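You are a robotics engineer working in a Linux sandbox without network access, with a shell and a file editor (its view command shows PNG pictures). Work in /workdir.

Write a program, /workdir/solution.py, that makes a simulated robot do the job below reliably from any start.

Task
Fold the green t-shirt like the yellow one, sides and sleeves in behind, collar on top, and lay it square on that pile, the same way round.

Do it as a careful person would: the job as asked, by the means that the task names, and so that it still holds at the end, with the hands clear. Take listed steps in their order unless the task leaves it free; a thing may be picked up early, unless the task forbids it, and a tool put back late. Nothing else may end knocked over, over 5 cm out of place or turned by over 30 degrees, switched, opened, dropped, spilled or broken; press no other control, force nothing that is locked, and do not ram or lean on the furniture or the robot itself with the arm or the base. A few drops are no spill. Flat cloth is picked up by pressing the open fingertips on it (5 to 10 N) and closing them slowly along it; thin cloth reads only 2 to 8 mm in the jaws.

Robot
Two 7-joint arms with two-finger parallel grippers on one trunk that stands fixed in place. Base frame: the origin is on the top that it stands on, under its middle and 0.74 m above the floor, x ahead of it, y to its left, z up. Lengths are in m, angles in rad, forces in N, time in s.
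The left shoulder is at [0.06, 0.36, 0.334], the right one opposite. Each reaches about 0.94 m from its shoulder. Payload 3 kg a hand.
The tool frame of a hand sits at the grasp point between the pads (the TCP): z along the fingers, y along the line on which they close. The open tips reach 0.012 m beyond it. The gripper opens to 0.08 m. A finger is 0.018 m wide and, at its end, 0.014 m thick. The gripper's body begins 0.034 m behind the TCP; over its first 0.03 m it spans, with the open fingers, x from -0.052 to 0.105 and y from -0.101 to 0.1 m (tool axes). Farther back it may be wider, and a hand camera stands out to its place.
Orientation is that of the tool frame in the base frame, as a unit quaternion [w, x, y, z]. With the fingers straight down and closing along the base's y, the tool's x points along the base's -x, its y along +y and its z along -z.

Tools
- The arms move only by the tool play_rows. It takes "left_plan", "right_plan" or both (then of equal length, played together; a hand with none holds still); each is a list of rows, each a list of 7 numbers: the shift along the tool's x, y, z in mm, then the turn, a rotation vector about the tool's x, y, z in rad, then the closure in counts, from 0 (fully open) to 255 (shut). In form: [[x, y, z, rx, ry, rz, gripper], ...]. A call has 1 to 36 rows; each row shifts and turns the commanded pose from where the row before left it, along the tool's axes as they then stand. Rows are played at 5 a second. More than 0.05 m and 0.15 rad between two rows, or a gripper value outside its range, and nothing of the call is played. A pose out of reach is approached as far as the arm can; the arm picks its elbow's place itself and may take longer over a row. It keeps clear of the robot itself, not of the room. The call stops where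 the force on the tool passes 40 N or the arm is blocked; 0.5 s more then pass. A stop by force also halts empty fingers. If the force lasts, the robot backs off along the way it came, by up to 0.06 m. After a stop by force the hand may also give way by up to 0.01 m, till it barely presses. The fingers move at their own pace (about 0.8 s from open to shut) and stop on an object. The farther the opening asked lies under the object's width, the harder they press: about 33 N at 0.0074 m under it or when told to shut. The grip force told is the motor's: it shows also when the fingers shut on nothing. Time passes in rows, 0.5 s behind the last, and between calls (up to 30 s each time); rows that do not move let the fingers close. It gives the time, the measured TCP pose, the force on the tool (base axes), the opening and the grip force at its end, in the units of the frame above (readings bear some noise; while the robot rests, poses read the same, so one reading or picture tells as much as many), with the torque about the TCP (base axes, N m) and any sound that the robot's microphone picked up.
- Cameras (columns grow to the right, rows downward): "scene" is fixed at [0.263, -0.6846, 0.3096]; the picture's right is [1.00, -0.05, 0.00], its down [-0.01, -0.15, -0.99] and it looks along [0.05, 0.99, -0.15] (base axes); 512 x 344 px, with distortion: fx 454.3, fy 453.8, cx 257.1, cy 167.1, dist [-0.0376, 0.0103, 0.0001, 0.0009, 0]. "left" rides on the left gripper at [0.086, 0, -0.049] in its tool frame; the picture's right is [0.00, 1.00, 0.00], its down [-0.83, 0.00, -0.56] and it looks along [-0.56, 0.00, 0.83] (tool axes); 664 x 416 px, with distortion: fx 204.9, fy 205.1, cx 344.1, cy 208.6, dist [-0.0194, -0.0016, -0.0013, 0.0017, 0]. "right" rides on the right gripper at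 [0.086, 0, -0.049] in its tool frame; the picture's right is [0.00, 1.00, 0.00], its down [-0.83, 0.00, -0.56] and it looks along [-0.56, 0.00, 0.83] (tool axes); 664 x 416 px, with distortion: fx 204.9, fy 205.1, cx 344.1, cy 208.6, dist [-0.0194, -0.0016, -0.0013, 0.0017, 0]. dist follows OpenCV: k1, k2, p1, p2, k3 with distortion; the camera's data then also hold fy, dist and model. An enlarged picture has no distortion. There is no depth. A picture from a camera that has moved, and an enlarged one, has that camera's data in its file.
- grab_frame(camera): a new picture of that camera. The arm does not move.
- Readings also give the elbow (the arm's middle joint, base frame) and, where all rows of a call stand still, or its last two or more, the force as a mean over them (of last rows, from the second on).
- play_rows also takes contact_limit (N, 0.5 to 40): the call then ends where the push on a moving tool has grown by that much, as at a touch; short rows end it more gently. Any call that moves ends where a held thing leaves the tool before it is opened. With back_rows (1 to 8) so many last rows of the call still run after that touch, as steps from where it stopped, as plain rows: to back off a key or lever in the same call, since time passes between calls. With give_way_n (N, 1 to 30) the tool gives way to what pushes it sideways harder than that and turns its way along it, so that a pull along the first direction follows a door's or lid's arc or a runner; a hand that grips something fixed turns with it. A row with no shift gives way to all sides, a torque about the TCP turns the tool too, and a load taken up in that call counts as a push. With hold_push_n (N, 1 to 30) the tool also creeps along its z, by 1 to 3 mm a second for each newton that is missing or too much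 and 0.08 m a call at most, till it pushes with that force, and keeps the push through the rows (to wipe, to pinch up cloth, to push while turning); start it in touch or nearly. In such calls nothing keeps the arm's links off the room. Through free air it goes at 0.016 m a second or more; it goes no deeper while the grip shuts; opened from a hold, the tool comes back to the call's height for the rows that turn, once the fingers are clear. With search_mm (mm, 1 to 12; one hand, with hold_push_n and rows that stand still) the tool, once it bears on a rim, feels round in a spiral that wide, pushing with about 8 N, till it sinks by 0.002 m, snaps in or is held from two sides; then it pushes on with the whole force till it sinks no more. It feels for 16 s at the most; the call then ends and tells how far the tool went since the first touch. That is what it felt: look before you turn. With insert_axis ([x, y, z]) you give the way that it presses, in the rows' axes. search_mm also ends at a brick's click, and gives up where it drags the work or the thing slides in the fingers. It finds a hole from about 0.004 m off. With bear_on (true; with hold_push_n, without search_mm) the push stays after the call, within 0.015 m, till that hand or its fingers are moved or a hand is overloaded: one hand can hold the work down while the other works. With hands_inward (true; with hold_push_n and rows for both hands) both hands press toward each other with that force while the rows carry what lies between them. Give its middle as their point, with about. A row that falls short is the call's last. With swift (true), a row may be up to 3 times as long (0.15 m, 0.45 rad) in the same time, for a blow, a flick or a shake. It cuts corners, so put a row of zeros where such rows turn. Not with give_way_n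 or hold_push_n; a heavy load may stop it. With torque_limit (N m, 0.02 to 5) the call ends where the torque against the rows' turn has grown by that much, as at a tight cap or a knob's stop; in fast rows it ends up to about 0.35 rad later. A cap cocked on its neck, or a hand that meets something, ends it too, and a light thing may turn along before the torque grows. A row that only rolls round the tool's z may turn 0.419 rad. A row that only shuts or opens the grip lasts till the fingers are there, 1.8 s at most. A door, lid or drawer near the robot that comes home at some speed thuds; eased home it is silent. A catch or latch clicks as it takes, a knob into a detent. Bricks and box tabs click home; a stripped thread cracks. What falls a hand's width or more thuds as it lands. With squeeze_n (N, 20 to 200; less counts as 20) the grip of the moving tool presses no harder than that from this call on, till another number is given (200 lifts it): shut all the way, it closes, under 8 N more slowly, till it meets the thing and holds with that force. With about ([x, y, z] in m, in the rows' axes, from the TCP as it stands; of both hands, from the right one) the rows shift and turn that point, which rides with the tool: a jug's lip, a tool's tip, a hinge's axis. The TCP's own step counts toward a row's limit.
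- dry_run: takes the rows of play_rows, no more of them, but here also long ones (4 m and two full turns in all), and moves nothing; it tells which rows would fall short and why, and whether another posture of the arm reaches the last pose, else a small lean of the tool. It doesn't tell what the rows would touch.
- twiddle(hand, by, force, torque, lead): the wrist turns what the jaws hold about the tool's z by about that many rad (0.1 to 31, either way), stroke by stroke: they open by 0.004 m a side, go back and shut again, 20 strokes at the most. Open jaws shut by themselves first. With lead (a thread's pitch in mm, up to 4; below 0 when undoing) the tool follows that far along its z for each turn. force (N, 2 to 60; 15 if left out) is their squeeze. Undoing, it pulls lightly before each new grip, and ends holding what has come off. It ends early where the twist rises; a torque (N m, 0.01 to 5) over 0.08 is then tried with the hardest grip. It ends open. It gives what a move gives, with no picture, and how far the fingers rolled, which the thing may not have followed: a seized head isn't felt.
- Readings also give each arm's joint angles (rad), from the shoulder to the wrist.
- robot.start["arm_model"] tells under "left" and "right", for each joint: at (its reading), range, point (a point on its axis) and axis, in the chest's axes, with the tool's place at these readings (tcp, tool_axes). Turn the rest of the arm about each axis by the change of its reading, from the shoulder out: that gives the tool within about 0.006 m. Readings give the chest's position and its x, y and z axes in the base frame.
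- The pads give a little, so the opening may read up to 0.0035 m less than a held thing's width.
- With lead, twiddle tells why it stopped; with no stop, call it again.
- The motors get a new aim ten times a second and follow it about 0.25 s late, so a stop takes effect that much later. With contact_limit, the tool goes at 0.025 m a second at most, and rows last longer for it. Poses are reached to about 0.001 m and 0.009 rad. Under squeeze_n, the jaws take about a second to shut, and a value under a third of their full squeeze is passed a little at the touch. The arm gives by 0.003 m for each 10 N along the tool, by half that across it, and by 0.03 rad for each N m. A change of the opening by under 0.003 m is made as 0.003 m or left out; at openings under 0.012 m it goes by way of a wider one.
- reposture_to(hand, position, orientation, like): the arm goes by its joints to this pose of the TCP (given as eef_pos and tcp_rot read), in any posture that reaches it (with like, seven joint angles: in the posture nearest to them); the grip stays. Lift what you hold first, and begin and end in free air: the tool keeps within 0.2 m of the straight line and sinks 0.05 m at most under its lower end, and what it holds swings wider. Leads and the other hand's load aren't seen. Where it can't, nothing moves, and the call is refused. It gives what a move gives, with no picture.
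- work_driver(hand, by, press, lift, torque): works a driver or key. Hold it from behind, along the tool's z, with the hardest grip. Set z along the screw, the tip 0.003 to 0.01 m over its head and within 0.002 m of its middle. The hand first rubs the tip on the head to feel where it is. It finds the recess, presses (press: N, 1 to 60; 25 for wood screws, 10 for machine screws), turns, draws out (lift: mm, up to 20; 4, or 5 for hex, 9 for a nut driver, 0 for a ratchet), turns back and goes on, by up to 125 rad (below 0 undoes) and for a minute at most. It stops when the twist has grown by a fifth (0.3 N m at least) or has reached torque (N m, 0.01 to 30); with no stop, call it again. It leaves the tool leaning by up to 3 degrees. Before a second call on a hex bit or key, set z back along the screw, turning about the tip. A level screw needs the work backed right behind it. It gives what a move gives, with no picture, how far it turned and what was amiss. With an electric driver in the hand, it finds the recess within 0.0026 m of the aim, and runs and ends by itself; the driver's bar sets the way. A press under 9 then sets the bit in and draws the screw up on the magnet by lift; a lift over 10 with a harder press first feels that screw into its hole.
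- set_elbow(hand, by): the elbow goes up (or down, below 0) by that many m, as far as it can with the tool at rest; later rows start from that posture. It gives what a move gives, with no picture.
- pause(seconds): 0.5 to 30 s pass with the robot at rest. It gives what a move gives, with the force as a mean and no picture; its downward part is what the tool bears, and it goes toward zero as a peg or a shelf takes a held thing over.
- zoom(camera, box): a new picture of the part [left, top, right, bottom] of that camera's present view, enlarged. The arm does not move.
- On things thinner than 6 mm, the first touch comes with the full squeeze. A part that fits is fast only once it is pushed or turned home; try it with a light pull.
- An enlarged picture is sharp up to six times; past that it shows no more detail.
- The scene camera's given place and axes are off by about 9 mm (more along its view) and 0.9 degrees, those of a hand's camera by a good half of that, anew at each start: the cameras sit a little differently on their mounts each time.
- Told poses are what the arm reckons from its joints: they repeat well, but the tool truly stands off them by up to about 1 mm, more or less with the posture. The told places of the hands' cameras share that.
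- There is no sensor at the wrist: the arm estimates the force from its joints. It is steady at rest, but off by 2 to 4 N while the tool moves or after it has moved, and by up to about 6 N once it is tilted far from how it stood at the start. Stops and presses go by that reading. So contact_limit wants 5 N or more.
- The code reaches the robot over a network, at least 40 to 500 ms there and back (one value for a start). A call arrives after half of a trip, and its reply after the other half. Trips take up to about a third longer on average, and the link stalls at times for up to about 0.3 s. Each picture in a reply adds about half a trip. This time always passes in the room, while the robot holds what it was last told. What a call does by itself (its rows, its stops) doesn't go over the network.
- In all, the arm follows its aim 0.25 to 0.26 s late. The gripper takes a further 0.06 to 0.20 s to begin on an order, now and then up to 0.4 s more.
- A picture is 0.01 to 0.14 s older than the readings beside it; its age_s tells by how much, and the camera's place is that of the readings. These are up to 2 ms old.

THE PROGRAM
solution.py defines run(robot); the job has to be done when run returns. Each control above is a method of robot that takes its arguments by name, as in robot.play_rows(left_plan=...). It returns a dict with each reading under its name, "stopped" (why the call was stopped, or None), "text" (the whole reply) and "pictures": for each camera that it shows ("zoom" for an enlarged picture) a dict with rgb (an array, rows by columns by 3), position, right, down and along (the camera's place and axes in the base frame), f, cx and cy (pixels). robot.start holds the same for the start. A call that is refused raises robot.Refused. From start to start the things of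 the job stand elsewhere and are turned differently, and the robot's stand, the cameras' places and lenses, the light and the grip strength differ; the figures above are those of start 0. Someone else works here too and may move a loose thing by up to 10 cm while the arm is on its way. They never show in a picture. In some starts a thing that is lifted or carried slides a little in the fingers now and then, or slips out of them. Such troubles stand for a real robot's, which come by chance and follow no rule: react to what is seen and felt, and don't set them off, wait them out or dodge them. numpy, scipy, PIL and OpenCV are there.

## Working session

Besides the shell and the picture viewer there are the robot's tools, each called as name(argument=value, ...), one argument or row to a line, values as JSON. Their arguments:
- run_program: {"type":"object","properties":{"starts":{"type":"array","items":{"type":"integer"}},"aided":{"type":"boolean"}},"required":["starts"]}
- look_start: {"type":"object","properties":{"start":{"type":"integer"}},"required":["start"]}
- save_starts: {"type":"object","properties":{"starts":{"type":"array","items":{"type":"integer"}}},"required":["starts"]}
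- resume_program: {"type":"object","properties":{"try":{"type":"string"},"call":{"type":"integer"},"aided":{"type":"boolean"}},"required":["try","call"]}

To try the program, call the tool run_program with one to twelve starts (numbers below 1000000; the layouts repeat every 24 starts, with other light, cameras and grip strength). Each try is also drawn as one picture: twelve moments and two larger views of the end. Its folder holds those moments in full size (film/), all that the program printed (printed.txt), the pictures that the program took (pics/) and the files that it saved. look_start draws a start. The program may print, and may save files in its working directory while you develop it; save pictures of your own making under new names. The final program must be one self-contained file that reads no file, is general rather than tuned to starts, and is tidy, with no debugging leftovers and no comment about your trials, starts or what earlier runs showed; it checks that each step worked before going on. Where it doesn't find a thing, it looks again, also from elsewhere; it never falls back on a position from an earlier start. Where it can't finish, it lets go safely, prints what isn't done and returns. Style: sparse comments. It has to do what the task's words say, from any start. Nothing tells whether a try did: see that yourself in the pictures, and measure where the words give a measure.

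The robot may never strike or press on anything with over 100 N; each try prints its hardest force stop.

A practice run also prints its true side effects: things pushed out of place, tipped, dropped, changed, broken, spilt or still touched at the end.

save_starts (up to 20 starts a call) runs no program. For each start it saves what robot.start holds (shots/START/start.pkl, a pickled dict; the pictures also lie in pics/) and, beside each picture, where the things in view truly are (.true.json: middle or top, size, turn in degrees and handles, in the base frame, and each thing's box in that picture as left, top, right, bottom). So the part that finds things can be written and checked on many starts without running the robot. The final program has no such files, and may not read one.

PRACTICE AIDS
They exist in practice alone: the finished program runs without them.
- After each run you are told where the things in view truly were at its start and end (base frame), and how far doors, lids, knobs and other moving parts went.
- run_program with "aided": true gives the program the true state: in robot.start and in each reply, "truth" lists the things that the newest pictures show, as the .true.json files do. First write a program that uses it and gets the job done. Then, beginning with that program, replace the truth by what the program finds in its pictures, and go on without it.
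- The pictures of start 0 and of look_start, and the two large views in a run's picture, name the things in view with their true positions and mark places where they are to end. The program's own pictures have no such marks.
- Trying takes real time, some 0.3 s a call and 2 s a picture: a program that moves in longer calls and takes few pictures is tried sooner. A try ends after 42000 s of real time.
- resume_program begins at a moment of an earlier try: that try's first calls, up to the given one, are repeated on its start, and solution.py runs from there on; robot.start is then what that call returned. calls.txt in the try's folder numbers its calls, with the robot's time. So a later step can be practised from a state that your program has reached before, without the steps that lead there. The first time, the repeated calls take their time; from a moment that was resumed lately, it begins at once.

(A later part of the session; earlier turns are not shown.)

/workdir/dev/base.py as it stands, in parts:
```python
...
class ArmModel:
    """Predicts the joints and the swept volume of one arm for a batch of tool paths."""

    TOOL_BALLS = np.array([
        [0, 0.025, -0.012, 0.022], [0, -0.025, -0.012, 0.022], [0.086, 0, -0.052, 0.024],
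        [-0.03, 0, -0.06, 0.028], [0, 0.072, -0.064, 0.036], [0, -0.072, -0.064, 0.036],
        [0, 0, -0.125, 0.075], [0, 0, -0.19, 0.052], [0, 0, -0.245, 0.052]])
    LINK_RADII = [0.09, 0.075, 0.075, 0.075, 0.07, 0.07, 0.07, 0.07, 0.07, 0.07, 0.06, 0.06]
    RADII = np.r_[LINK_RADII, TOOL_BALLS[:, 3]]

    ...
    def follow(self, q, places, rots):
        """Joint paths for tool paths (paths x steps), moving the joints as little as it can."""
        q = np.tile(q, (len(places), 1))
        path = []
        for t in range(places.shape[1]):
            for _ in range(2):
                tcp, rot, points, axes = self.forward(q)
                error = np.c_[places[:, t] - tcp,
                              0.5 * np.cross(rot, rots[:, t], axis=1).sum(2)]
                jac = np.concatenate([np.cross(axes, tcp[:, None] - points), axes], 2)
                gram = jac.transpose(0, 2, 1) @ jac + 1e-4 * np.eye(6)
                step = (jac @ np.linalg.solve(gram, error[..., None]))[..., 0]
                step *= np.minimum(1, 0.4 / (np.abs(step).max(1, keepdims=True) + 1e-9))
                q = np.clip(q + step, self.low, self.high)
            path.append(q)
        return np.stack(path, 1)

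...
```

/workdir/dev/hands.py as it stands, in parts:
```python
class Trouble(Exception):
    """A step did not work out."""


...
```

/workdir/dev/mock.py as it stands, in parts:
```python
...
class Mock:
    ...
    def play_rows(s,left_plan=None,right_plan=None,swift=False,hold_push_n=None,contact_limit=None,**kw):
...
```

View /workdir/tmp/a.png

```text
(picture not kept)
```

```bash
cd /workdir; python3 - <<'E'
import pickle,numpy as np
np.set_printoptions(precision=3,suppress=True,linewidth=200)
d=pickle.load(open('shots/0/start.pkl','rb'))
print(d.keys())
for h in ('left','right'):
    m=d['arm_model'][h]
    for k,v in m.items(): print(h,k,np.array(v))
for s in range(0,24,3):
    d=pickle.load(open(f'shots/{s}/start.pkl','rb')); print(s,d['chest position'],d['left_eef_pos'],d['right_eef_pos'],np.array(d['left_joint angles']))
E
cat runs/011_start3/log.txt | cut -c1-250; cat runs/015_start3/log.txt | cut -c1-250;  cat runs/016_start3/log.txt | cut -c1-250
```

```text
dict_keys(['stopped', 'text', 'time', 'left_eef_pos', 'left_tcp_rot', 'left_ft_force', 'left_moment', 'left_grip_width', 'left_grasp_force', 'left_joint angles', 'left_elbow', 'right_eef_pos', 'right_tcp_rot', 'right_ft_force', 'right_moment', 'right_grip_width', 'right_grasp_force', 'right_joint angles', 'right_elbow', 'chest position', 'chest axes', 'pictures', 'arm_model'])
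left at [ 0.136 -0.149  0.099  2.433  0.02   0.859  0.223]
left range [[-2.862  2.862]
 [-1.728  1.728]
 [-2.862  2.862]
 [ 0.105  3.037]
 [-2.862  2.862]
 [-0.576  3.124]
 [-3.648  2.077]]
left point [[0.06  0.36  0.   ]
 [0.06  0.36  0.   ]
 [0.013 0.366 0.312]
 [0.093 0.347 0.325]
 [0.428 0.27  0.136]
 [0.428 0.27  0.136]
 [0.514 0.251 0.029]]
left axis [[ 0.     0.    -1.   ]
 [ 0.136  0.991  0.   ]
 [ 0.147 -0.02  -0.989]
 [ 0.232  0.973  0.015]
 [-0.738  0.166  0.654]
 [ 0.22   0.976 -0.   ]
 [ 0.002 -0.     1.   ]]
left slides [False False False False False False False]
left tcp [ 0.514  0.251 -0.071]
left tool_axes [[-1.    -0.002  0.002]
 [-0.002  1.     0.   ]
 [-0.002  0.    -1.   ]]
right at [ 0.413  0.075  0.088  2.077 -0.007  0.991  0.505]
right range [[-2.862  2.862]
 [-1.728  1.728]
 [-2.862  2.862]
 [ 0.105  3.037]
 [-2.862  2.862]
 [-0.576  3.124]
 [-3.648  2.077]]
right point [[ 0.06  -0.36   0.   ]
 [ 0.06  -0.36   0.   ]
 [ 0.082 -0.35   0.315]
 [ 0.154 -0.311  0.309]
 [ 0.475 -0.134  0.167]
 [ 0.475 -0.134  0.167]
 [ 0.552 -0.092  0.06 ]]
right axis [[ 0.     0.     1.   ]
 [-0.402  0.916  0.   ]
 [ 0.068  0.03   0.997]
 [-0.48   0.877  0.006]
 [ 0.732  0.404 -0.549]
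 [-0.483  0.875  0.   ]
 [-0.001 -0.    -1.   ]]
right slides [False False False False False False False]
right tcp [ 0.551 -0.092 -0.04 ]
right tool_axes [[-1.    -0.     0.001]
 [-0.     1.    -0.   ]
 [-0.001 -0.    -1.   ]]
0 [-0.0, 0.0002, 0.3339] [0.5136, 0.2508, 0.2626] [0.5515, -0.0918, 0.2943] [ 0.136 -0.15   0.099  2.433  0.019  0.859  0.223]
3 [0.0, 0.0, 0.3339] [0.4498, 0.3323, 0.3153] [0.5221, -0.1605, 0.2721] [ 0.054 -0.463  0.017  2.585  0.009  1.019  0.065]
6 [-0.0001, -0.0002, 0.334] [0.5117, 0.375, 0.2953] [0.5888, -0.11, 0.3347] [-0.051 -0.243  0.016  2.438  0.005  0.944 -0.037]
9 [0.0, -0.0001, 0.3341] [0.5838, 0.0884, 0.3359] [0.4438, -0.3777, 0.3065] [ 0.408  0.124  0.073  1.901 -0.01   1.117  0.485]
12 [-0.0, -0.0001, 0.3341] [0.4743, 0.2342, 0.354] [0.6535, -0.1937, 0.3588] [ 0.108 -0.37   0.173  2.396  0.066  1.11   0.237]
15 [-0.0, -0.0001, 0.334] [0.4803, 0.3129, 0.3026] [0.5242, -0.1442, 0.2523] [ 0.075 -0.342  0.035  2.515  0.014  0.969  0.101]
18 [0.0001, -0.0, 0.334] [0.5515, 0.383, 0.2652] [0.584, -0.1427, 0.2948] [-0.035 -0.08  -0.012  2.349 -0.002  0.873 -0.047]
21 [0.0001, 0.0, 0.3339] [0.6753, 0.1845, 0.2773] [0.4593, -0.3103, 0.2564] [ 0.215  0.325  0.072  1.777 -0.026  1.042  0.297]
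plan 1 cost 0.00 margin 0.019 right joints
  t=82.3 real=45 n=10 swift l:[0.438 0.059 0.02 ] miss=0.003 w=0.0396 F=[-0.5 -0.6 -0.4] q=[ 0.4  0.5  0.2  2.4 -0.3  0.3 -0.9] r:[ 0.387 -0.178  0.02 ] miss=0.001 w=0.0381 F=[ 2.4 -1.4  0.5] q=[ 0.1  0.4  0.2  2.7 -0.8  0.1 -0.3]
  t=83.7 real=99 n=4 hold_push_n l:[0.438 0.059 0.015] miss=0.005 w=0.0396 F=[-2.7  1.5  8.5] q=[ 0.4  0.5  0.2  2.4 -0.3  0.3 -0.9] r:[ 0.387 -0.178  0.015] miss=0.005 w=0.0381 F=[-1.5 -4.4 13.4] q=[ 0.1  0.4  0.2  2.7 -0.8  0.1 -0.2]
  t=90.7 real=437 n=7 hold_push_n l:[0.439 0.058 0.015] miss=0.001 w=0.0056 F=[-0.9  0.4  7.8] q=[ 0.4  0.5  0.2  2.4 -0.3  0.3 -0.9] r:[ 0.387 -0.178  0.015] miss=0.000 w=0.0059 F=[ 3.5 -3.3  8.2] q=[ 0.1  0.4  0.2  2.7 -0.8  0.1 -0.2]
plan 1 cost 0.00 margin 0.028 right joints
  t=93.7 real=514 n=12 swift l:[0.3   0.125 0.426] miss=0.004 w=0.0033 F=[ 1.2  0.7 -1.8] q=[ 0.3 -0.5  0.2  2.3  0.3  1.7 -1.1] r:[ 0.3   -0.126  0.428] miss=0.002 w=0.0056 F=[ 1.3 -4.3  0. ] q=[-0.  -0.6  0.5  2.3  0.4  1.8 -1.2]
pic 1 scene {'own_corners': [[0.309, -0.144, 0.397], [0.308, 0.14, 0.393], [0.302, 0.168, 0.108], [0.31, -0.158, 0.116]], 'neck': [0.3, 0.002, 0.036], 'lies_open': 0.15}
plan 1 cost 0.00 margin 0.011 right wall
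  t=98.0 real=619 n=18  l:[0.483 0.124 0.019] miss=0.002 w=0.0033 F=[-1.3 -0.9  0.5] q=[ 0.3  0.5  0.1  2.4 -0.2  0.3 -0.9] r:[ 0.485 -0.127  0.019] miss=0.001 w=0.0052 F=[ 1.9 -1.1  0.1] q=[ 0.   0.5  0.4  2.4 -0.6  0.3 -0.6]
pic 2 scene {'own_corners': [[0.503, -0.149, 0.002], [0.508, 0.137, 0.001], [0.216, 0.153, 0.001], [0.223, -0.164, 0.001]], 'neck': [0.115, 0.001, 0.002], 'lies_open': 0.84}
  t=105.5 real=759 n=9 hold_push_n l:[0.484 0.123 0.015] miss=0.004 w=0.0396 F=[ 0.4 -0.7  3.8] q=[ 0.3  0.5  0.1  2.4 -0.2  0.3 -0.9] r:[ 0.485 -0.127  0.015] miss=0.004 w=0.0400 F=[ 4.  -0.6  4.8] q=[ 0.   0.5  0.4  2.4 -0.6  0.3 -0.6]
plan 1 cost 0.00 margin 0.042 right joints
  t=107.9 real=775 n=9 swift l:[0.365 0.001 0.46 ] miss=0.002 w=0.0396 F=[ 1.6  0.9 -1.8] q=[ 0.4 -0.   0.3  1.7  0.4  1.9  0.7] r:[ 0.437 -0.499  0.329] miss=0.003 w=0.0403 F=[ 0.8 -2.4  1.6] q=[-0.6 -0.3  0.3  2.4 -0.1  1.3 -0.7]
pic 3 top {'own_corners': [[0.501, -0.149, 0.002], [0.523, 0.137, 0.001], [0.217, 0.153, 0.001], [0.223, -0.164, 0.001]], 'neck': [0.115, 0.001, 0.002], 'lies_open': 0.86}
plan 1 cost 0.00 margin 0.008 right joints
  t=111.9 real=18 n=15 swift l:[ 0.48  -0.097  0.02 ] miss=0.002 w=0.0396 F=[-1.3 -0.6  0.6] q=[ 0.5  0.8  0.3  1.9 -0.4  0.6 -2. ] r:[ 0.161 -0.096  0.018] miss=0.004 w=0.0403 F=[-0.2 -3.1  1.1] q=[0.2 0.4 0.8 2.9 0.2 0.2 0.7]
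  t=113.2 real=40 n=4 hold_push_n l:[ 0.481 -0.097  0.016] miss=0.004 w=0.0396 F=[-2.1  0.4  6.9] q=[ 0.5  0.8  0.3  1.9 -0.4  0.6 -2. ] r:[ 0.16  -0.096  0.017] miss=0.001 w=0.0403 F=[ 0.9 -5.5 11.4] q=[0.2 0.4 0.8 2.9 0.2 0.2 0.7]
  t=115.2 real=78 n=4 hold_push_n l:[ 0.481 -0.099  0.017] miss=0.002 w=0.0129 F=[-0.8  0.2  3. ] q=[ 0.5  0.8  0.3  1.9 -0.4  0.6 -2. ] r:[ 0.161 -0.095  0.018] miss=0.001 w=0.0126 F=[ 0.9 -3.4  1.4] q=[0.2 0.4 0.8 2.9 0.2 0.2 0.7]
    !! ['stops so far: 1, the hardest at 60 N', 'stopped in row 2 (right hand): the force on the tool passed its limit at 60 N (the readings are from after the stop); the commanded pose is now the measured one']
plan 1 cost 0.00 margin 0.012 right joints
  t=120.7 real=181 n=21  l:[0.247 0.175 0.35 ] miss=0.001 w=0.0044 F=[ 2.4  0.6 -1.4] q=[ 0.2 -0.5  0.3  2.5  0.3  1.8 -1.3] r:[ 0.207 -0.155  0.349] miss=0.002 w=0.0033 F=[ 0.  -3.3 -0.1] q=[ 0.4 -0.7  0.2  2.6  0.5  1.7 -1. ]
    !! ['stops so far: 1, the hardest at 60 N']
pic 1 scene {'own_corners': [[0.245, 0.202, 0.298], [0.222, 0.229, 0.119], [0.166, -0.08, 0.013], [0.227, -0.11, 0.209]], 'neck': [0.166, -0.178, 0.248], 'lies_open': 0.17}
plan 1 cost 0.00 margin 0.029 right joints
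  t=124.6 real=251 n=15  l:[0.496 0.146 0.027] miss=0.002 w=0.0044 F=[-0.2  0.3  0.9] q=[ 0.2  0.5  0.2  2.2 -0.1  0.7 -1.2] r:[ 0.455 -0.183  0.026] miss=0.001 w=0.0033 F=[ 0.6 -1.7  0.7] q=[ 0.2  0.4  0.2  2.4  0.1  0.6 -1.2]
    !! ['stops so far: 1, the hardest at 60 N']
plan 1 cost 0.00 margin 0.049 right joints
  t=133.0 real=328 n=13 swift l:[ 0.392 -0.001  0.461] miss=0.002 w=0.0799 F=[ 0.5  1.4 -0.5] q=[0.4 0.1 0.3 1.6 0.4 1.9 0.7] r:[ 0.438 -0.499  0.332] miss=0.003 w=0.0200 F=[ 1.  -2.5 -1.3] q=[-0.1 -0.3 -0.1  2.4 -0.2  1.3 -0.6]
    !! ['stops so far: 1, the hardest at 60 N']
pic 2 top {'own_corners': [[0.467, 0.18, 0.005], [0.289, 0.222, 0.002], [0.185, -0.072, 0.001], [0.372, -0.121, 0.006]], 'neck': [0.361, -0.217, 0.002], 'lies_open': 0.72}
plan 1 cost 0.00 margin 0.003 right joints
  t=136.0 real=340 n=11 swift l:[0.319 0.161 0.022] miss=0.002 w=0.0400 F=[-0.2 -0.6  0.8] q=[ 0.4  0.3  0.1  2.8 -0.9  0.2 -0.3] r:[ 0.279 -0.161  0.022] miss=0.002 w=0.0400 F=[ 1.4 -2.1 -0.5] q=[ 0.3  0.3  0.3  2.8 -0.8  0.4 -0. ]
    !! ['stops so far: 1, the hardest at 60 N']
  t=137.5 real=362 n=4 hold_push_n l:[0.32  0.162 0.016] miss=0.006 w=0.0400 F=[-0.1 -0.6  1.7] q=[ 0.4  0.3  0.1  2.8 -0.9  0.2 -0.3] r:[ 0.28  -0.163  0.017] miss=0.006 w=0.0400 F=[ 2.3 -1.8  2.4] q=[ 0.4  0.3  0.3  2.8 -0.8  0.4  0. ]
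    !! ['stops so far: 2, the hardest at 71 N', 'stopped in row 4 (right hand): the force on the tool passed its limit at 71 N (the readings are from after the stop); the commanded pose is now the measured one']
  t=139.4 real=395 n=7 hold_push_n l:[0.32  0.161 0.015] miss=0.001 w=0.0022 F=[-0.8  2.1 11.6] q=[ 0.4  0.3  0.1  2.8 -0.9  0.2 -0.3] r:[ 0.281 -0.161  0.016] miss=0.002 w=0.0056 F=[ 1.  -2.7  9. ] q=[ 0.4  0.3  0.3  2.8 -0.8  0.4  0. ]
    !! ['stops so far: 3, the hardest at 71 N', 'stopped in row 5 (left hand): the force on the tool passed its limit at 67 N (the readings are from after the stop); the commanded pose is now the measured one']
plan 1 cost 0.00 margin 0.017 right joints
  t=142.3 real=522 n=11  l:[0.479 0.146 0.174] miss=0.001 w=0.0022 F=[-0.4  0.3 -0.8] q=[ 0.1  0.   0.3  2.5 -0.   0.6 -1.2] r:[ 0.439 -0.183  0.175] miss=0.001 w=0.0030 F=[ 2.  -3.7  0.3] q=[ 0.2 -0.1  0.3  2.7  0.1  0.6 -1. ]
    !! ['stops so far: 3, the hardest at 71 N']
pic 3 scene {'own_corners': [[0.465, 0.177, 0.005], [0.464, 0.186, 0.106], [0.394, -0.121, 0.032], [0.371, -0.12, 0.007]], 'neck': [0.442, -0.219, 0.09], 'lies_open': 0.25}
plan 1 cost 0.00 margin 0.019 right joints
  t=145.2 real=645 n=11  l:[0.317 0.166 0.028] miss=0.000 w=0.0022 F=[ 0.2 -0.3  0.6] q=[ 0.3  0.3  0.2  2.8 -1.3  0.2  0.1] r:[ 0.277 -0.163  0.029] miss=0.001 w=0.0030 F=[ 3.9 -1.8  0.2] q=[ 0.3  0.2  0.4  2.8 -1.   0.4  0.2]
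    !! ['stops so far: 3, the hardest at 71 N']
pic 4 scene {'own_corners': [[0.465, 0.177, 0.004], [0.365, 0.183, 0.002], [0.39, -0.123, 0.015], [0.369, -0.12, 0.007]], 'neck': [0.345, -0.213, 0.003], 'lies_open': 0.55}
plan 1 cost 0.00 margin 0.009 right joints
  t=149.4 real=717 n=16 swift l:[0.393 0.001 0.463] miss=0.002 w=0.0799 F=[ 1.6  2.1 -0.3] q=[0.3 0.1 0.4 1.6 0.4 1.9 0.7] r:[ 0.439 -0.5    0.331] miss=0.002 w=0.0204 F=[ 2.2 -2.2  0.9] q=[-0.3 -0.3 -0.   2.4 -0.2  1.3 -0.6]
    !! ['stops so far: 3, the hardest at 71 N']
pic 5 top {'own_corners': [[0.465, 0.177, 0.004], [0.367, 0.183, 0.002], [0.392, -0.122, 0.014], [0.369, -0.12, 0.007]], 'neck': [0.346, -0.214, 0.002], 'lies_open': 0.56}
plan 1 cost 0.00 margin 0.016 arms
  t=153.1 real=707 n=15 swift l:[0.305 0.01  0.025] miss=0.002 w=0.0500 F=[-0.9  0.7  0.4] q=[ 0.5  0.4  0.3  2.6 -0.6  0.2  1.3] r:[ 0.462 -0.004  0.025] miss=0.002 w=0.0503 F=[ 0.3 -2.8  0.3] q=[ 0.4  0.6  0.2  2.   0.1  0.7 -2.5]
    !! ['stops so far: 3, the hardest at 71 N']
  t=155.1 real=747 n=7 hold_push_n l:[0.305 0.011 0.015] miss=0.010 w=0.0500 F=[-0.3  0.6  3.1] q=[ 0.6  0.4  0.3  2.6 -0.6  0.2  1.3] r:[ 0.46  -0.003  0.017] miss=0.008 w=0.0503 F=[ 2.5 -3.4  6.5] q=[ 0.5  0.6  0.2  2.   0.1  0.7 -2.5]
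    !! ['stops so far: 3, the hardest at 71 N']
  t=156.5 real=775 n=4 hold_push_n l:[0.305 0.01  0.015] miss=0.001 w=0.0500 F=[-1.   1.3  7. ] q=[ 0.6  0.4  0.3  2.5 -0.6  0.2  1.3] r:[ 0.46  -0.003  0.017] miss=0.000 w=0.0503 F=[ 2.6 -3.3  6.4] q=[ 0.5  0.6  0.2  2.   0.1  0.7 -2.5]
    !! ['stops so far: 3, the hardest at 71 N']
  t=163.7 real=939 n=8 hold_push_n l:[0.305 0.01  0.015] miss=0.001 w=0.0037 F=[-2.   5.3 22.8] q=[ 0.6  0.4  0.3  2.6 -0.6  0.2  1.3] r:[ 0.46  -0.003  0.017] miss=0.000 w=0.0067 F=[ 2.  -5.1  5.9] q=[ 0.5  0.6  0.2  2.   0.1  0.7 -2.5]
    !! ['stops so far: 3, the hardest at 71 N']
plan 1 cost 0.00 margin 0.020 arms
  t=168.7 real=1048 n=22  l:[0.401 0.201 0.317] miss=0.003 w=0.0033 F=[ 0.3 -1.2  0. ] q=[ 0.4 -0.5 -0.   2.6  0.1  1.  -1.2] r:[0.398 0.037 0.316] miss=0.005 w=0.0044 F=[ 2.6 -3.2 -2.1] q=[ 0.4 -0.2  0.4  2.4  0.6  0.7 -1.2]
    !! ['stops so far: 3, the hardest at 71 N']
pic 1 scene {'own_corners': [[0.404, 0.029, 0.137], [0.427, 0.17, 0.122], [0.389, 0.142, 0.164], [0.395, 0.098, 0.165]], 'neck': [0.378, 0.124, 0.093], 'lies_open': 0.13}
plan 1 cost 0.00 margin 0.035 left joints
  t=172.6 real=1142 n=15  l:[0.236 0.516 0.299] miss=0.001 w=0.0033 F=[3.3 0.9 0.7] q=[ 0.1 -0.5 -0.5  2.6 -0.4  1.8 -1.8] r:[0.237 0.355 0.301] miss=0.002 w=0.0041 F=[ 1.7 -2.8 -0.8] q=[ 0.7  0.6  0.7  1.6  0.5  0.8 -0.5]
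    !! ['stops so far: 3, the hardest at 71 N']
pic 2 scene {'own_corners': [[0.224, 0.347, 0.122], [0.227, 0.488, 0.102], [0.207, 0.463, 0.147], [0.218, 0.404, 0.152]], 'neck': [0.189, 0.438, 0.086], 'lies_open': 0.13}
plan 1 cost 0.00 margin 0.039 left joints
  t=176.4 real=1243 n=14  l:[0.418 0.515 0.074] miss=0.001 w=0.0033 F=[0.4 0.  0.5] q=[ 0.1  0.3 -0.5  2.5  0.1  0.8 -2. ] r:[0.419 0.354 0.075] miss=0.001 w=0.0041 F=[ 1.3 -3.4 -1.4] q=[ 0.7  1.1  0.4  1.3  0.3  0.6 -0.8]
    !! ['stops so far: 3, the hardest at 71 N']
plan 1 cost 0.00 margin 0.049 right reach
  t=179.2 real=1283 n=9 swift l:[0.42  0.5   0.251] miss=0.001 w=0.0303 F=[ 1.6  1.5 -1.3] q=[ 0.1 -0.2 -0.5  2.4 -0.1  1.3 -1.8] r:[ 0.451 -0.     0.25 ] miss=0.001 w=0.0303 F=[ 1.5 -1.1 -1.3] q=[ 0.6  0.1  0.1  2.2 -0.   0.9 -0.3]
    !! ['stops so far: 3, the hardest at 71 N']
plan 1 cost 0.00 margin 0.050 right reach
  t=181.4 real=1289 n=7 swift l:[0.424 0.436 0.411] miss=0.001 w=0.0795 F=[ 0.1  0.7 -1.9] q=[ 0.1 -0.2 -0.2  2.  -0.1  1.9 -0.1] r:[ 0.44  -0.499  0.332] miss=0.002 w=0.0303 F=[ 2.2 -2.3 -0.7] q=[ 0.1 -0.3 -0.4  2.4 -0.3  1.3 -0.5]
    !! ['stops so far: 3, the hardest at 71 N']
pic 3 top {'own_corners': [[0.285, 0.336, 0.027], [0.27, 0.494, 0.045], [0.283, 0.466, 0.055], [0.287, 0.402, 0.057]], 'neck': [0.213, 0.441, 0.043], 'lies_open': 0.34}
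```

```bash
mkdir -p /workdir/dev/new && cd /workdir/dev/new && cat > a_arms.py <<'E'
"""Folds a crumpled t-shirt like the one on the pile and lays it on that pile."""
import itertools
from collections import namedtuple

import cv2
import numpy as np
from scipy import ndimage
from scipy.spatial.transform import Rotation as Rot

HANDS = ("left", "right")
SIDE = {"left": 1, "right": -1}
OTHER = {"left": "right", "right": "left"}
FULL_OPEN = 0.08
CAMERA_AT = np.array([0.086, 0.0, -0.049])
CAMERA_TILT = 0.594
WALL_X = -0.22
FAST, STEADY, GENTLE = 0.4, 0.22, 0.13


class Trouble(Exception):
    """A step did not work out."""


# ---------------------------------------------------------------- geometry

def unit(v):
    return np.asarray(v, float) / (np.linalg.norm(v) + 1e-12)


def heading(v):
    return np.arctan2(v[1], v[0])


def direction(angle):
    return np.stack([np.cos(angle), np.sin(angle)], -1)


def wrap(angle, period=2 * np.pi):
    return (angle + period / 2) % period - period / 2


class Frame:
    """A garment's axes on the table: u across it, v from the collar toward the hem."""

    def __init__(self, origin, angle):
        self.origin, self.angle = np.array(origin), angle
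        self.across, self.along = direction(angle + np.pi / 2), direction(angle)

    def table(self, uv):
        return self.origin + np.asarray(uv) @ np.array([self.across, self.along])

    def local(self, xy):
        return (np.asarray(xy) - self.origin) @ np.array([self.across, self.along]).T


# ---------------------------------------------------------------- arms

# A hand's state: its place, its yaw (0 closes along y), its wrist's lean toward x and y, its opening.
PLACE, YAW, LEAN, OPENING = slice(0, 3), 3, slice(4, 6), 6
KEEP = np.nan
DOWN = Rot.from_rotvec([0, np.pi, 0])
LEANS = np.array(list(itertools.product([0, -0.25, 0.25, 0.5, 0.75], [0, -0.22, 0.22, -0.5, 0.5])))


def state(xy=(KEEP, KEEP), z=KEEP, yaw=KEEP, lean=(KEEP, KEEP), opening=KEEP):
    return np.array([*xy, z, yaw, *lean, opening], float)


def rotation(states):
    s = np.reshape(states, (-1, 7))
    zero = np.zeros(len(s))
    return (Rot.from_rotvec(np.c_[-s[:, 5], s[:, 4], zero])
            * Rot.from_rotvec(np.c_[zero, zero, s[:, YAW]]) * DOWN)


def leaning(wanted, scale=1.0):
    """The wanted state, then the same with other leans."""
    choices = np.tile(wanted, (len(LEANS), 1))
    choices[:, LEAN] += scale * LEANS
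    return choices


def step(goals, pace=STEADY, rows=1):
    """Goals map a hand to a state, or to a choice of states with the preferred one first."""
    return {**goals, "pace": pace, "rows": rows}


class ArmModel:
    """Predicts the joints and the swept volume of one arm for a batch of tool paths."""

    TOOL_BALLS = np.array([
        [0, 0.025, -0.012, 0.022], [0, -0.025, -0.012, 0.022], [0.086, 0, -0.052, 0.024],
        [-0.03, 0, -0.06, 0.028], [0, 0.072, -0.064, 0.036], [0, -0.072, -0.064, 0.036],
        [0, 0, -0.125, 0.075], [0, 0, -0.19, 0.052], [0, 0, -0.245, 0.052]])
    TOOL_CORNERS = np.array([[0, 0.1, -0.034], [0, -0.1, -0.034], [0.105, 0, -0.034],
                             [-0.052, 0, -0.034], [0, 0.03, 0.0], [0, -0.03, 0.0]])
    LINK_RADII = [0.09, 0.075, 0.075, 0.075, 0.07, 0.07, 0.07, 0.07, 0.07, 0.07, 0.06, 0.06]
    RADII = np.r_[LINK_RADII, TOOL_BALLS[:, 3]].astype(np.float32)

    def __init__(self, model, chest):
        self.zero = np.array(model["at"])
        self.low, self.high = np.array(model["range"]).T
        self.points = np.array(model["point"]) + chest
        self.axes = np.array([unit(a) for a in model["axis"]])
        self.tcp = np.array(model["tcp"]) + chest
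        self.tool = Rot.from_matrix(np.array(model["tool_axes"]).T).as_matrix()
        self.skew = [np.cross(np.eye(3), a) for a in self.axes]

    def forward(self, q):
        rot, shift = np.tile(np.eye(3), (len(q), 1, 1)), np.zeros((len(q), 3))
        points, axes = [], []
        for i, k in enumerate(self.skew):
            rows = rot.reshape(-1, 3)
            points.append((rows @ self.points[i]).reshape(-1, 3) + shift)
            axes.append((rows @ self.axes[i]).reshape(-1, 3))
            turn = (q[:, i] - self.zero[i])[:, None, None]
            rot = (rot + np.sin(turn) * (rows @ k).reshape(-1, 3, 3)
                   + (1 - np.cos(turn)) * (rows @ (k @ k)).reshape(-1, 3, 3))
            shift = points[-1] - (rot.reshape(-1, 3) @ self.points[i]).reshape(-1, 3)
        return rot @ self.tcp + shift, rot @ self.tool, np.stack(points, 1), np.stack(axes, 1)

    def follow(self, q, states):
        """Joint paths for tool paths (paths x steps), moving the joints as little as it can."""
        rots = rotation(states).as_matrix().reshape(*states.shape[:2], 3, 3)
        path = []
        for t in range(states.shape[1]):
            for _ in range(2):
                tcp, rot, points, axes = self.forward(q)
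                error = np.c_[states[:, t, PLACE] - tcp,
                              0.5 * np.cross(rot, rots[:, t], axis=1).sum(2)]
                jac = np.concatenate([np.cross(axes, tcp[:, None] - points), axes], 2)
                gram = jac.transpose(0, 2, 1) @ jac + 1e-4 * np.eye(6)
                move = (jac @ np.linalg.solve(gram, error[..., None]))[..., 0]
                move *= np.minimum(1, 0.5 / (np.abs(move).max(1, keepdims=True) + 1e-9))
                q = np.clip(q + move, self.low, self.high)
            path.append(q)
        return np.stack(path, 1)

    def rehearse(self, q, states, ground):
        """The last joints, the balls on the way and the least clearance of each path."""
        path = self.follow(q, states)
        joints = path.reshape(-1, 7)
        tcp, rot, p, a = self.forward(joints)
        shoulder, upper, elbow, wrist = p[:, 1], p[:, 2], p[:, 3], p[:, 4]
        fore = a[:, 4] * np.sum((elbow - wrist) * a[:, 4], 1, keepdims=True)
        links = [shoulder - [0, 0, 0.28], shoulder - [0, 0, 0.13],
                 shoulder + 0.055 * a[:, 1], shoulder - 0.055 * a[:, 1],
                 0.4 * shoulder + 0.6 * upper, elbow + 0.05 * a[:, 3], elbow - 0.05 * a[:, 3],
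                 wrist + 0.75 * fore, wrist + 0.5 * fore, wrist + 0.25 * fore,
                 wrist + 0.055 * a[:, 5], wrist - 0.055 * a[:, 5]]
        tool = tcp[:, None] + self.TOOL_BALLS[:, :3] @ rot.transpose(0, 2, 1)
        corners = tcp[:, None] + self.TOOL_CORNERS @ rot.transpose(0, 2, 1)
        balls = np.concatenate([np.stack(links, 1), tool], 1).astype(np.float32)
        x, y, z = balls.transpose(2, 0, 1)
        foot = np.sqrt((x - 0.02) ** 2 + y ** 2 + (z - 0.06) ** 2) - 0.06
        mast = np.hypot(x + 0.01 + 0.12 * z, y) - 0.035
        own = distances(balls[:, :4], balls[:, 10:]) - self.RADII[:4, None] - self.RADII[10:]
        margins = np.stack([
            0.05 - 10 * np.linalg.norm(tcp - states[..., PLACE].reshape(-1, 3), axis=1),
            0.1 * (np.minimum(joints - self.low, self.high - joints).min(1) - 0.03),
            (x - self.RADII).min(1) - WALL_X,
            (np.minimum(foot, mast) - self.RADII).min(1),
            own.min((1, 2)),
            (z[:, 5:12] - self.RADII[5:12]).min(1) - 0.06,
            2 * (corners[..., 2] - ground(corners[..., :2])).min(1)], 1)
        shape = path.shape[:2]
        return path[:, -1], balls.reshape(*shape, -1, 3), margins.reshape(*shape, -1).min(1)


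def distances(a, b):
    squares = (a * a).sum(-1)[..., None] + (b * b).sum(-1)[..., None, :] - 2 * a @ b.swapaxes(-1, -2)
    return np.sqrt(np.maximum(squares, 0))


def arm_gap(left, right):
    radii = ArmModel.RADII[4:]
    return (distances(left[..., 4:, :], right[..., 4:, :]) - radii - radii[:, None]).min((-1, -2))


def risk(margin):
    return 60 * np.maximum(0, 0.02 - margin) + 1000 * (margin < 0)


class Hands:
    """Both arms: plans their steps on the arm models and plays them as rows."""

    def __init__(self, robot):
        self.robot = robot
        self.reading = robot.start
        chest = np.array(robot.start["chest position"])
        self.model = {h: ArmModel(robot.start["arm_model"][h], chest) for h in HANDS}
        self.asked = {h: state(yaw=0, opening=robot.start[h + "_grip_width"]) for h in HANDS}
        self.ground = lambda xy: 0.0

    def place(self, hand):
        return np.array(self.reading[hand + "_eef_pos"])

    def joints(self, hand):
        return np.array(self.reading[hand + "_joint angles"])

    def width(self, hand):
        return self.reading[hand + "_grip_width"]

    def holds(self, hand):
        return self.asked[hand][OPENING] == 0 and self.width(hand) > 0.0006

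    def state(self, hand):
        rot = Rot.from_quat(np.roll(self.reading[hand + "_tcp_rot"], -1))
        up = rot.apply([0, 0, -1])
        lean = np.arccos(np.clip(up[2], -1, 1)) * unit(up[:2])
        yaw = self.asked[hand][YAW]
        upright = Rot.from_rotvec([lean[1], -lean[0], 0]) * rot
        yaw += wrap(heading(upright.apply([-1, 0, 0])) - yaw)
        return np.r_[self.place(hand), yaw, lean, self.asked[hand][OPENING]]

    def plan(self, options, batch=8):
        """The cheapest safe one of (cost, steps) options, as its index and its settled steps."""
        order = sorted(range(len(options)), key=lambda i: options[i][0])
        best = (500, None, None)
        for first in range(0, len(order), batch):
            if best[0] < options[order[first]][0] + 6:
                break
            best = min(best, self.search(options, order[first:first + batch]), key=lambda b: b[0])
        if best[1] is None:
            raise Trouble("the arms cannot get there")
        return best[1:]

    def search(self, options, chosen, beam=2):
        """Beam search through the choices of each step."""
        which = np.array(chosen)
        cost = np.array([options[i][0] for i in which], float)
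        joints = {h: np.tile(self.joints(h), (len(which), 1)) for h in HANDS}
        trail = {h: np.tile(self.state(h), (len(which), 1, 1)) for h in HANDS}
        for n in range(len(options[which[0]][1])):
            legs = {h: self.legs(h, [options[i][1][n] for i in which], trail[h][:, -1]) for h in HANDS}
            travel = max(np.abs((end - start)[..., :6] / [0.07, 0.07, 0.07, 0.4, 0.3, 0.3]).max()
                         for start, end in legs.values())
            count = int(np.clip(np.ceil(travel), 1, 9))
            shares = np.arange(1, count + 1)[:, None] / count
            found = {}
            for hand, (start, end) in legs.items():
                states = start[:, :, None] + (end - start)[:, :, None] * shares
                q, balls, margins = self.model[hand].rehearse(
                    np.repeat(joints[hand], end.shape[1], 0), states.reshape(-1, count, 7), self.ground)
                effort = (np.square(end - end[:, :1])[..., LEAN].sum(-1)
                          + 0.5 * np.square(end - start)[..., LEAN].sum(-1))
                found[hand] = (effort + risk(margins.min(1)).reshape(effort.shape),
                               q.reshape(*effort.shape, 7), balls.reshape(*effort.shape, count, -1, 3))
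            left, right = found["left"], found["right"]
            total = cost[:, None, None] + left[0][:, :, None] + right[0][:, None]
            e, a, b = np.nonzero(total < 500)
            guess = total[e, a, b] + risk(arm_gap(left[2][e, a, -1], right[2][e, b, -1]))
            e, a, b = (v[cheapest(guess, which[e], 60)] for v in (e, a, b))
            exact = total[e, a, b] + risk(arm_gap(left[2][e, a], right[2][e, b]).min(1, initial=1))
            kept = cheapest(exact, which[e], beam)
            if not len(kept):
                return 500, None, None
            which, cost = which[e[kept]], exact[kept]
            for hand, choice in zip(HANDS, (a[kept], b[kept])):
                joints[hand] = found[hand][1][e[kept], choice]
                trail[hand] = np.concatenate(
                    [trail[hand][e[kept]], legs[hand][1][e[kept], choice][:, None]], 1)
        k = np.argmin(cost)
        return cost[k], which[k], [{**s, **{h: trail[h][k, n + 1] for h in HANDS if h in s}}
                                   for n, s in enumerate(options[which[k]][1])]

    @staticmethod
    def legs(hand, steps, starts):
        choices = [np.atleast_2d(s.get(hand, state())) for s in steps]
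        ends = np.array([np.resize(c, (max(map(len, choices)), 7)) for c in choices])
        return starts[:, None], np.where(np.isnan(ends), starts[:, None], ends)

    def play(self, steps, **options):
        """Plays settled steps; tells whether the hands got there without a stop."""
        now = {h: self.state(h) for h in HANDS if any(h in s for s in steps)}
        rows = {h: [] for h in now}
        for s in steps:
            goals = {h: self.legs(h, [s], start[None])[1][0, 0] for h, start in now.items()}
            stride = np.array([s["pace"] / 5, max(0.14, 0.66 * s["pace"])])
            spans = [[np.linalg.norm(d[PLACE]), np.hypot(abs(d[YAW]) + 0.4 * np.linalg.norm(d[LEAN]),
                                                         np.linalg.norm(d[LEAN]))]
                     for d in (goals[h] - now[h] for h in now)]
            count = max(s["rows"], int(np.ceil((spans / stride).max() - 1e-6)))
            for hand, goal in goals.items():
                states = np.linspace(now[hand], goal, count + 1)
                rots = rotation(states)
                shifts = rots[:-1].inv().apply(np.diff(states[:, PLACE], axis=0)) * 1000
                turns = (rots[:-1].inv() * rots[1:]).as_rotvec()
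                closure = np.clip(np.round(255 * (1 - states[1:, OPENING] / FULL_OPEN)), 0, 255)
                rows[hand] += np.c_[shifts, turns, closure].tolist()
            now = goals
        if any(s["pace"] > STEADY for s in steps):
            options["swift"] = True
        for first in range(0, max(map(len, rows.values())), 36):
            part = {h + "_plan": r[first:first + 36] for h, r in rows.items()}
            self.reading = self.robot.play_rows(**part, **options)
            for hand, r in rows.items():
                self.asked[hand] = state(yaw=self.asked[hand][YAW] + self.rolled(r[first:first + 36]),
                                         opening=now[hand][OPENING])
            if self.reading["stopped"]:
                return False
        return all(np.linalg.norm(self.place(h) - goal[PLACE]) < 0.015 for h, goal in now.items())
E
```

```text
(no output)
```

```bash
cd /workdir/dev/new; ls -la; tail -30 a_arms.py
```

```text
total 24
drwxr-xr-x 2 agent agent  4096 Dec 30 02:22 .
drwxr-xr-x 3 agent agent  4096 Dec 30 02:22 ..
-rw-r--r-- 1 agent agent 14284 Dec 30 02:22 a_arms.py
    def play(self, steps, **options):
        """Plays settled steps; tells whether the hands got there without a stop."""
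        now = {h: self.state(h) for h in HANDS if any(h in s for s in steps)}
        rows = {h: [] for h in now}
        for s in steps:
            goals = {h: self.legs(h, [s], start[None])[1][0, 0] for h, start in now.items()}
            stride = np.array([s["pace"] / 5, max(0.14, 0.66 * s["pace"])])
            spans = [[np.linalg.norm(d[PLACE]), np.hypot(abs(d[YAW]) + 0.4 * np.linalg.norm(d[LEAN]),
                                                         np.linalg.norm(d[LEAN]))]
                     for d in (goals[h] - now[h] for h in now)]
            count = max(s["rows"], int(np.ceil((spans / stride).max() - 1e-6)))
            for hand, goal in goals.items():
                states = np.linspace(now[hand], goal, count + 1)
                rots = rotation(states)
                shifts = rots[:-1].inv().apply(np.diff(states[:, PLACE], axis=0)) * 1000
                turns = (rots[:-1].inv() * rots[1:]).as_rotvec()
                closure = np.clip(np.round(255 * (1 - states[1:, OPENING] / FULL_OPEN)), 0, 255)
                rows[hand] += np.c_[shifts, turns, closure].tolist()
            now = goals
        if any(s["pace"] > STEADY for s in steps):
            options["swift"] = True
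        for first in range(0, max(map(len, rows.values())), 36):
            part = {h + "_plan": r[first:first + 36] for h, r in rows.items()}
            self.reading = self.robot.play_rows(**part, **options)
            for hand, r in rows.items():
                self.asked[hand] = state(yaw=self.asked[hand][YAW] + self.rolled(r[first:first + 36]),
                                         opening=now[hand][OPENING])
            if self.reading["stopped"]:
                return False
        return all(np.linalg.norm(self.place(h) - goal[PLACE]) < 0.015 for h, goal in now.items())
```

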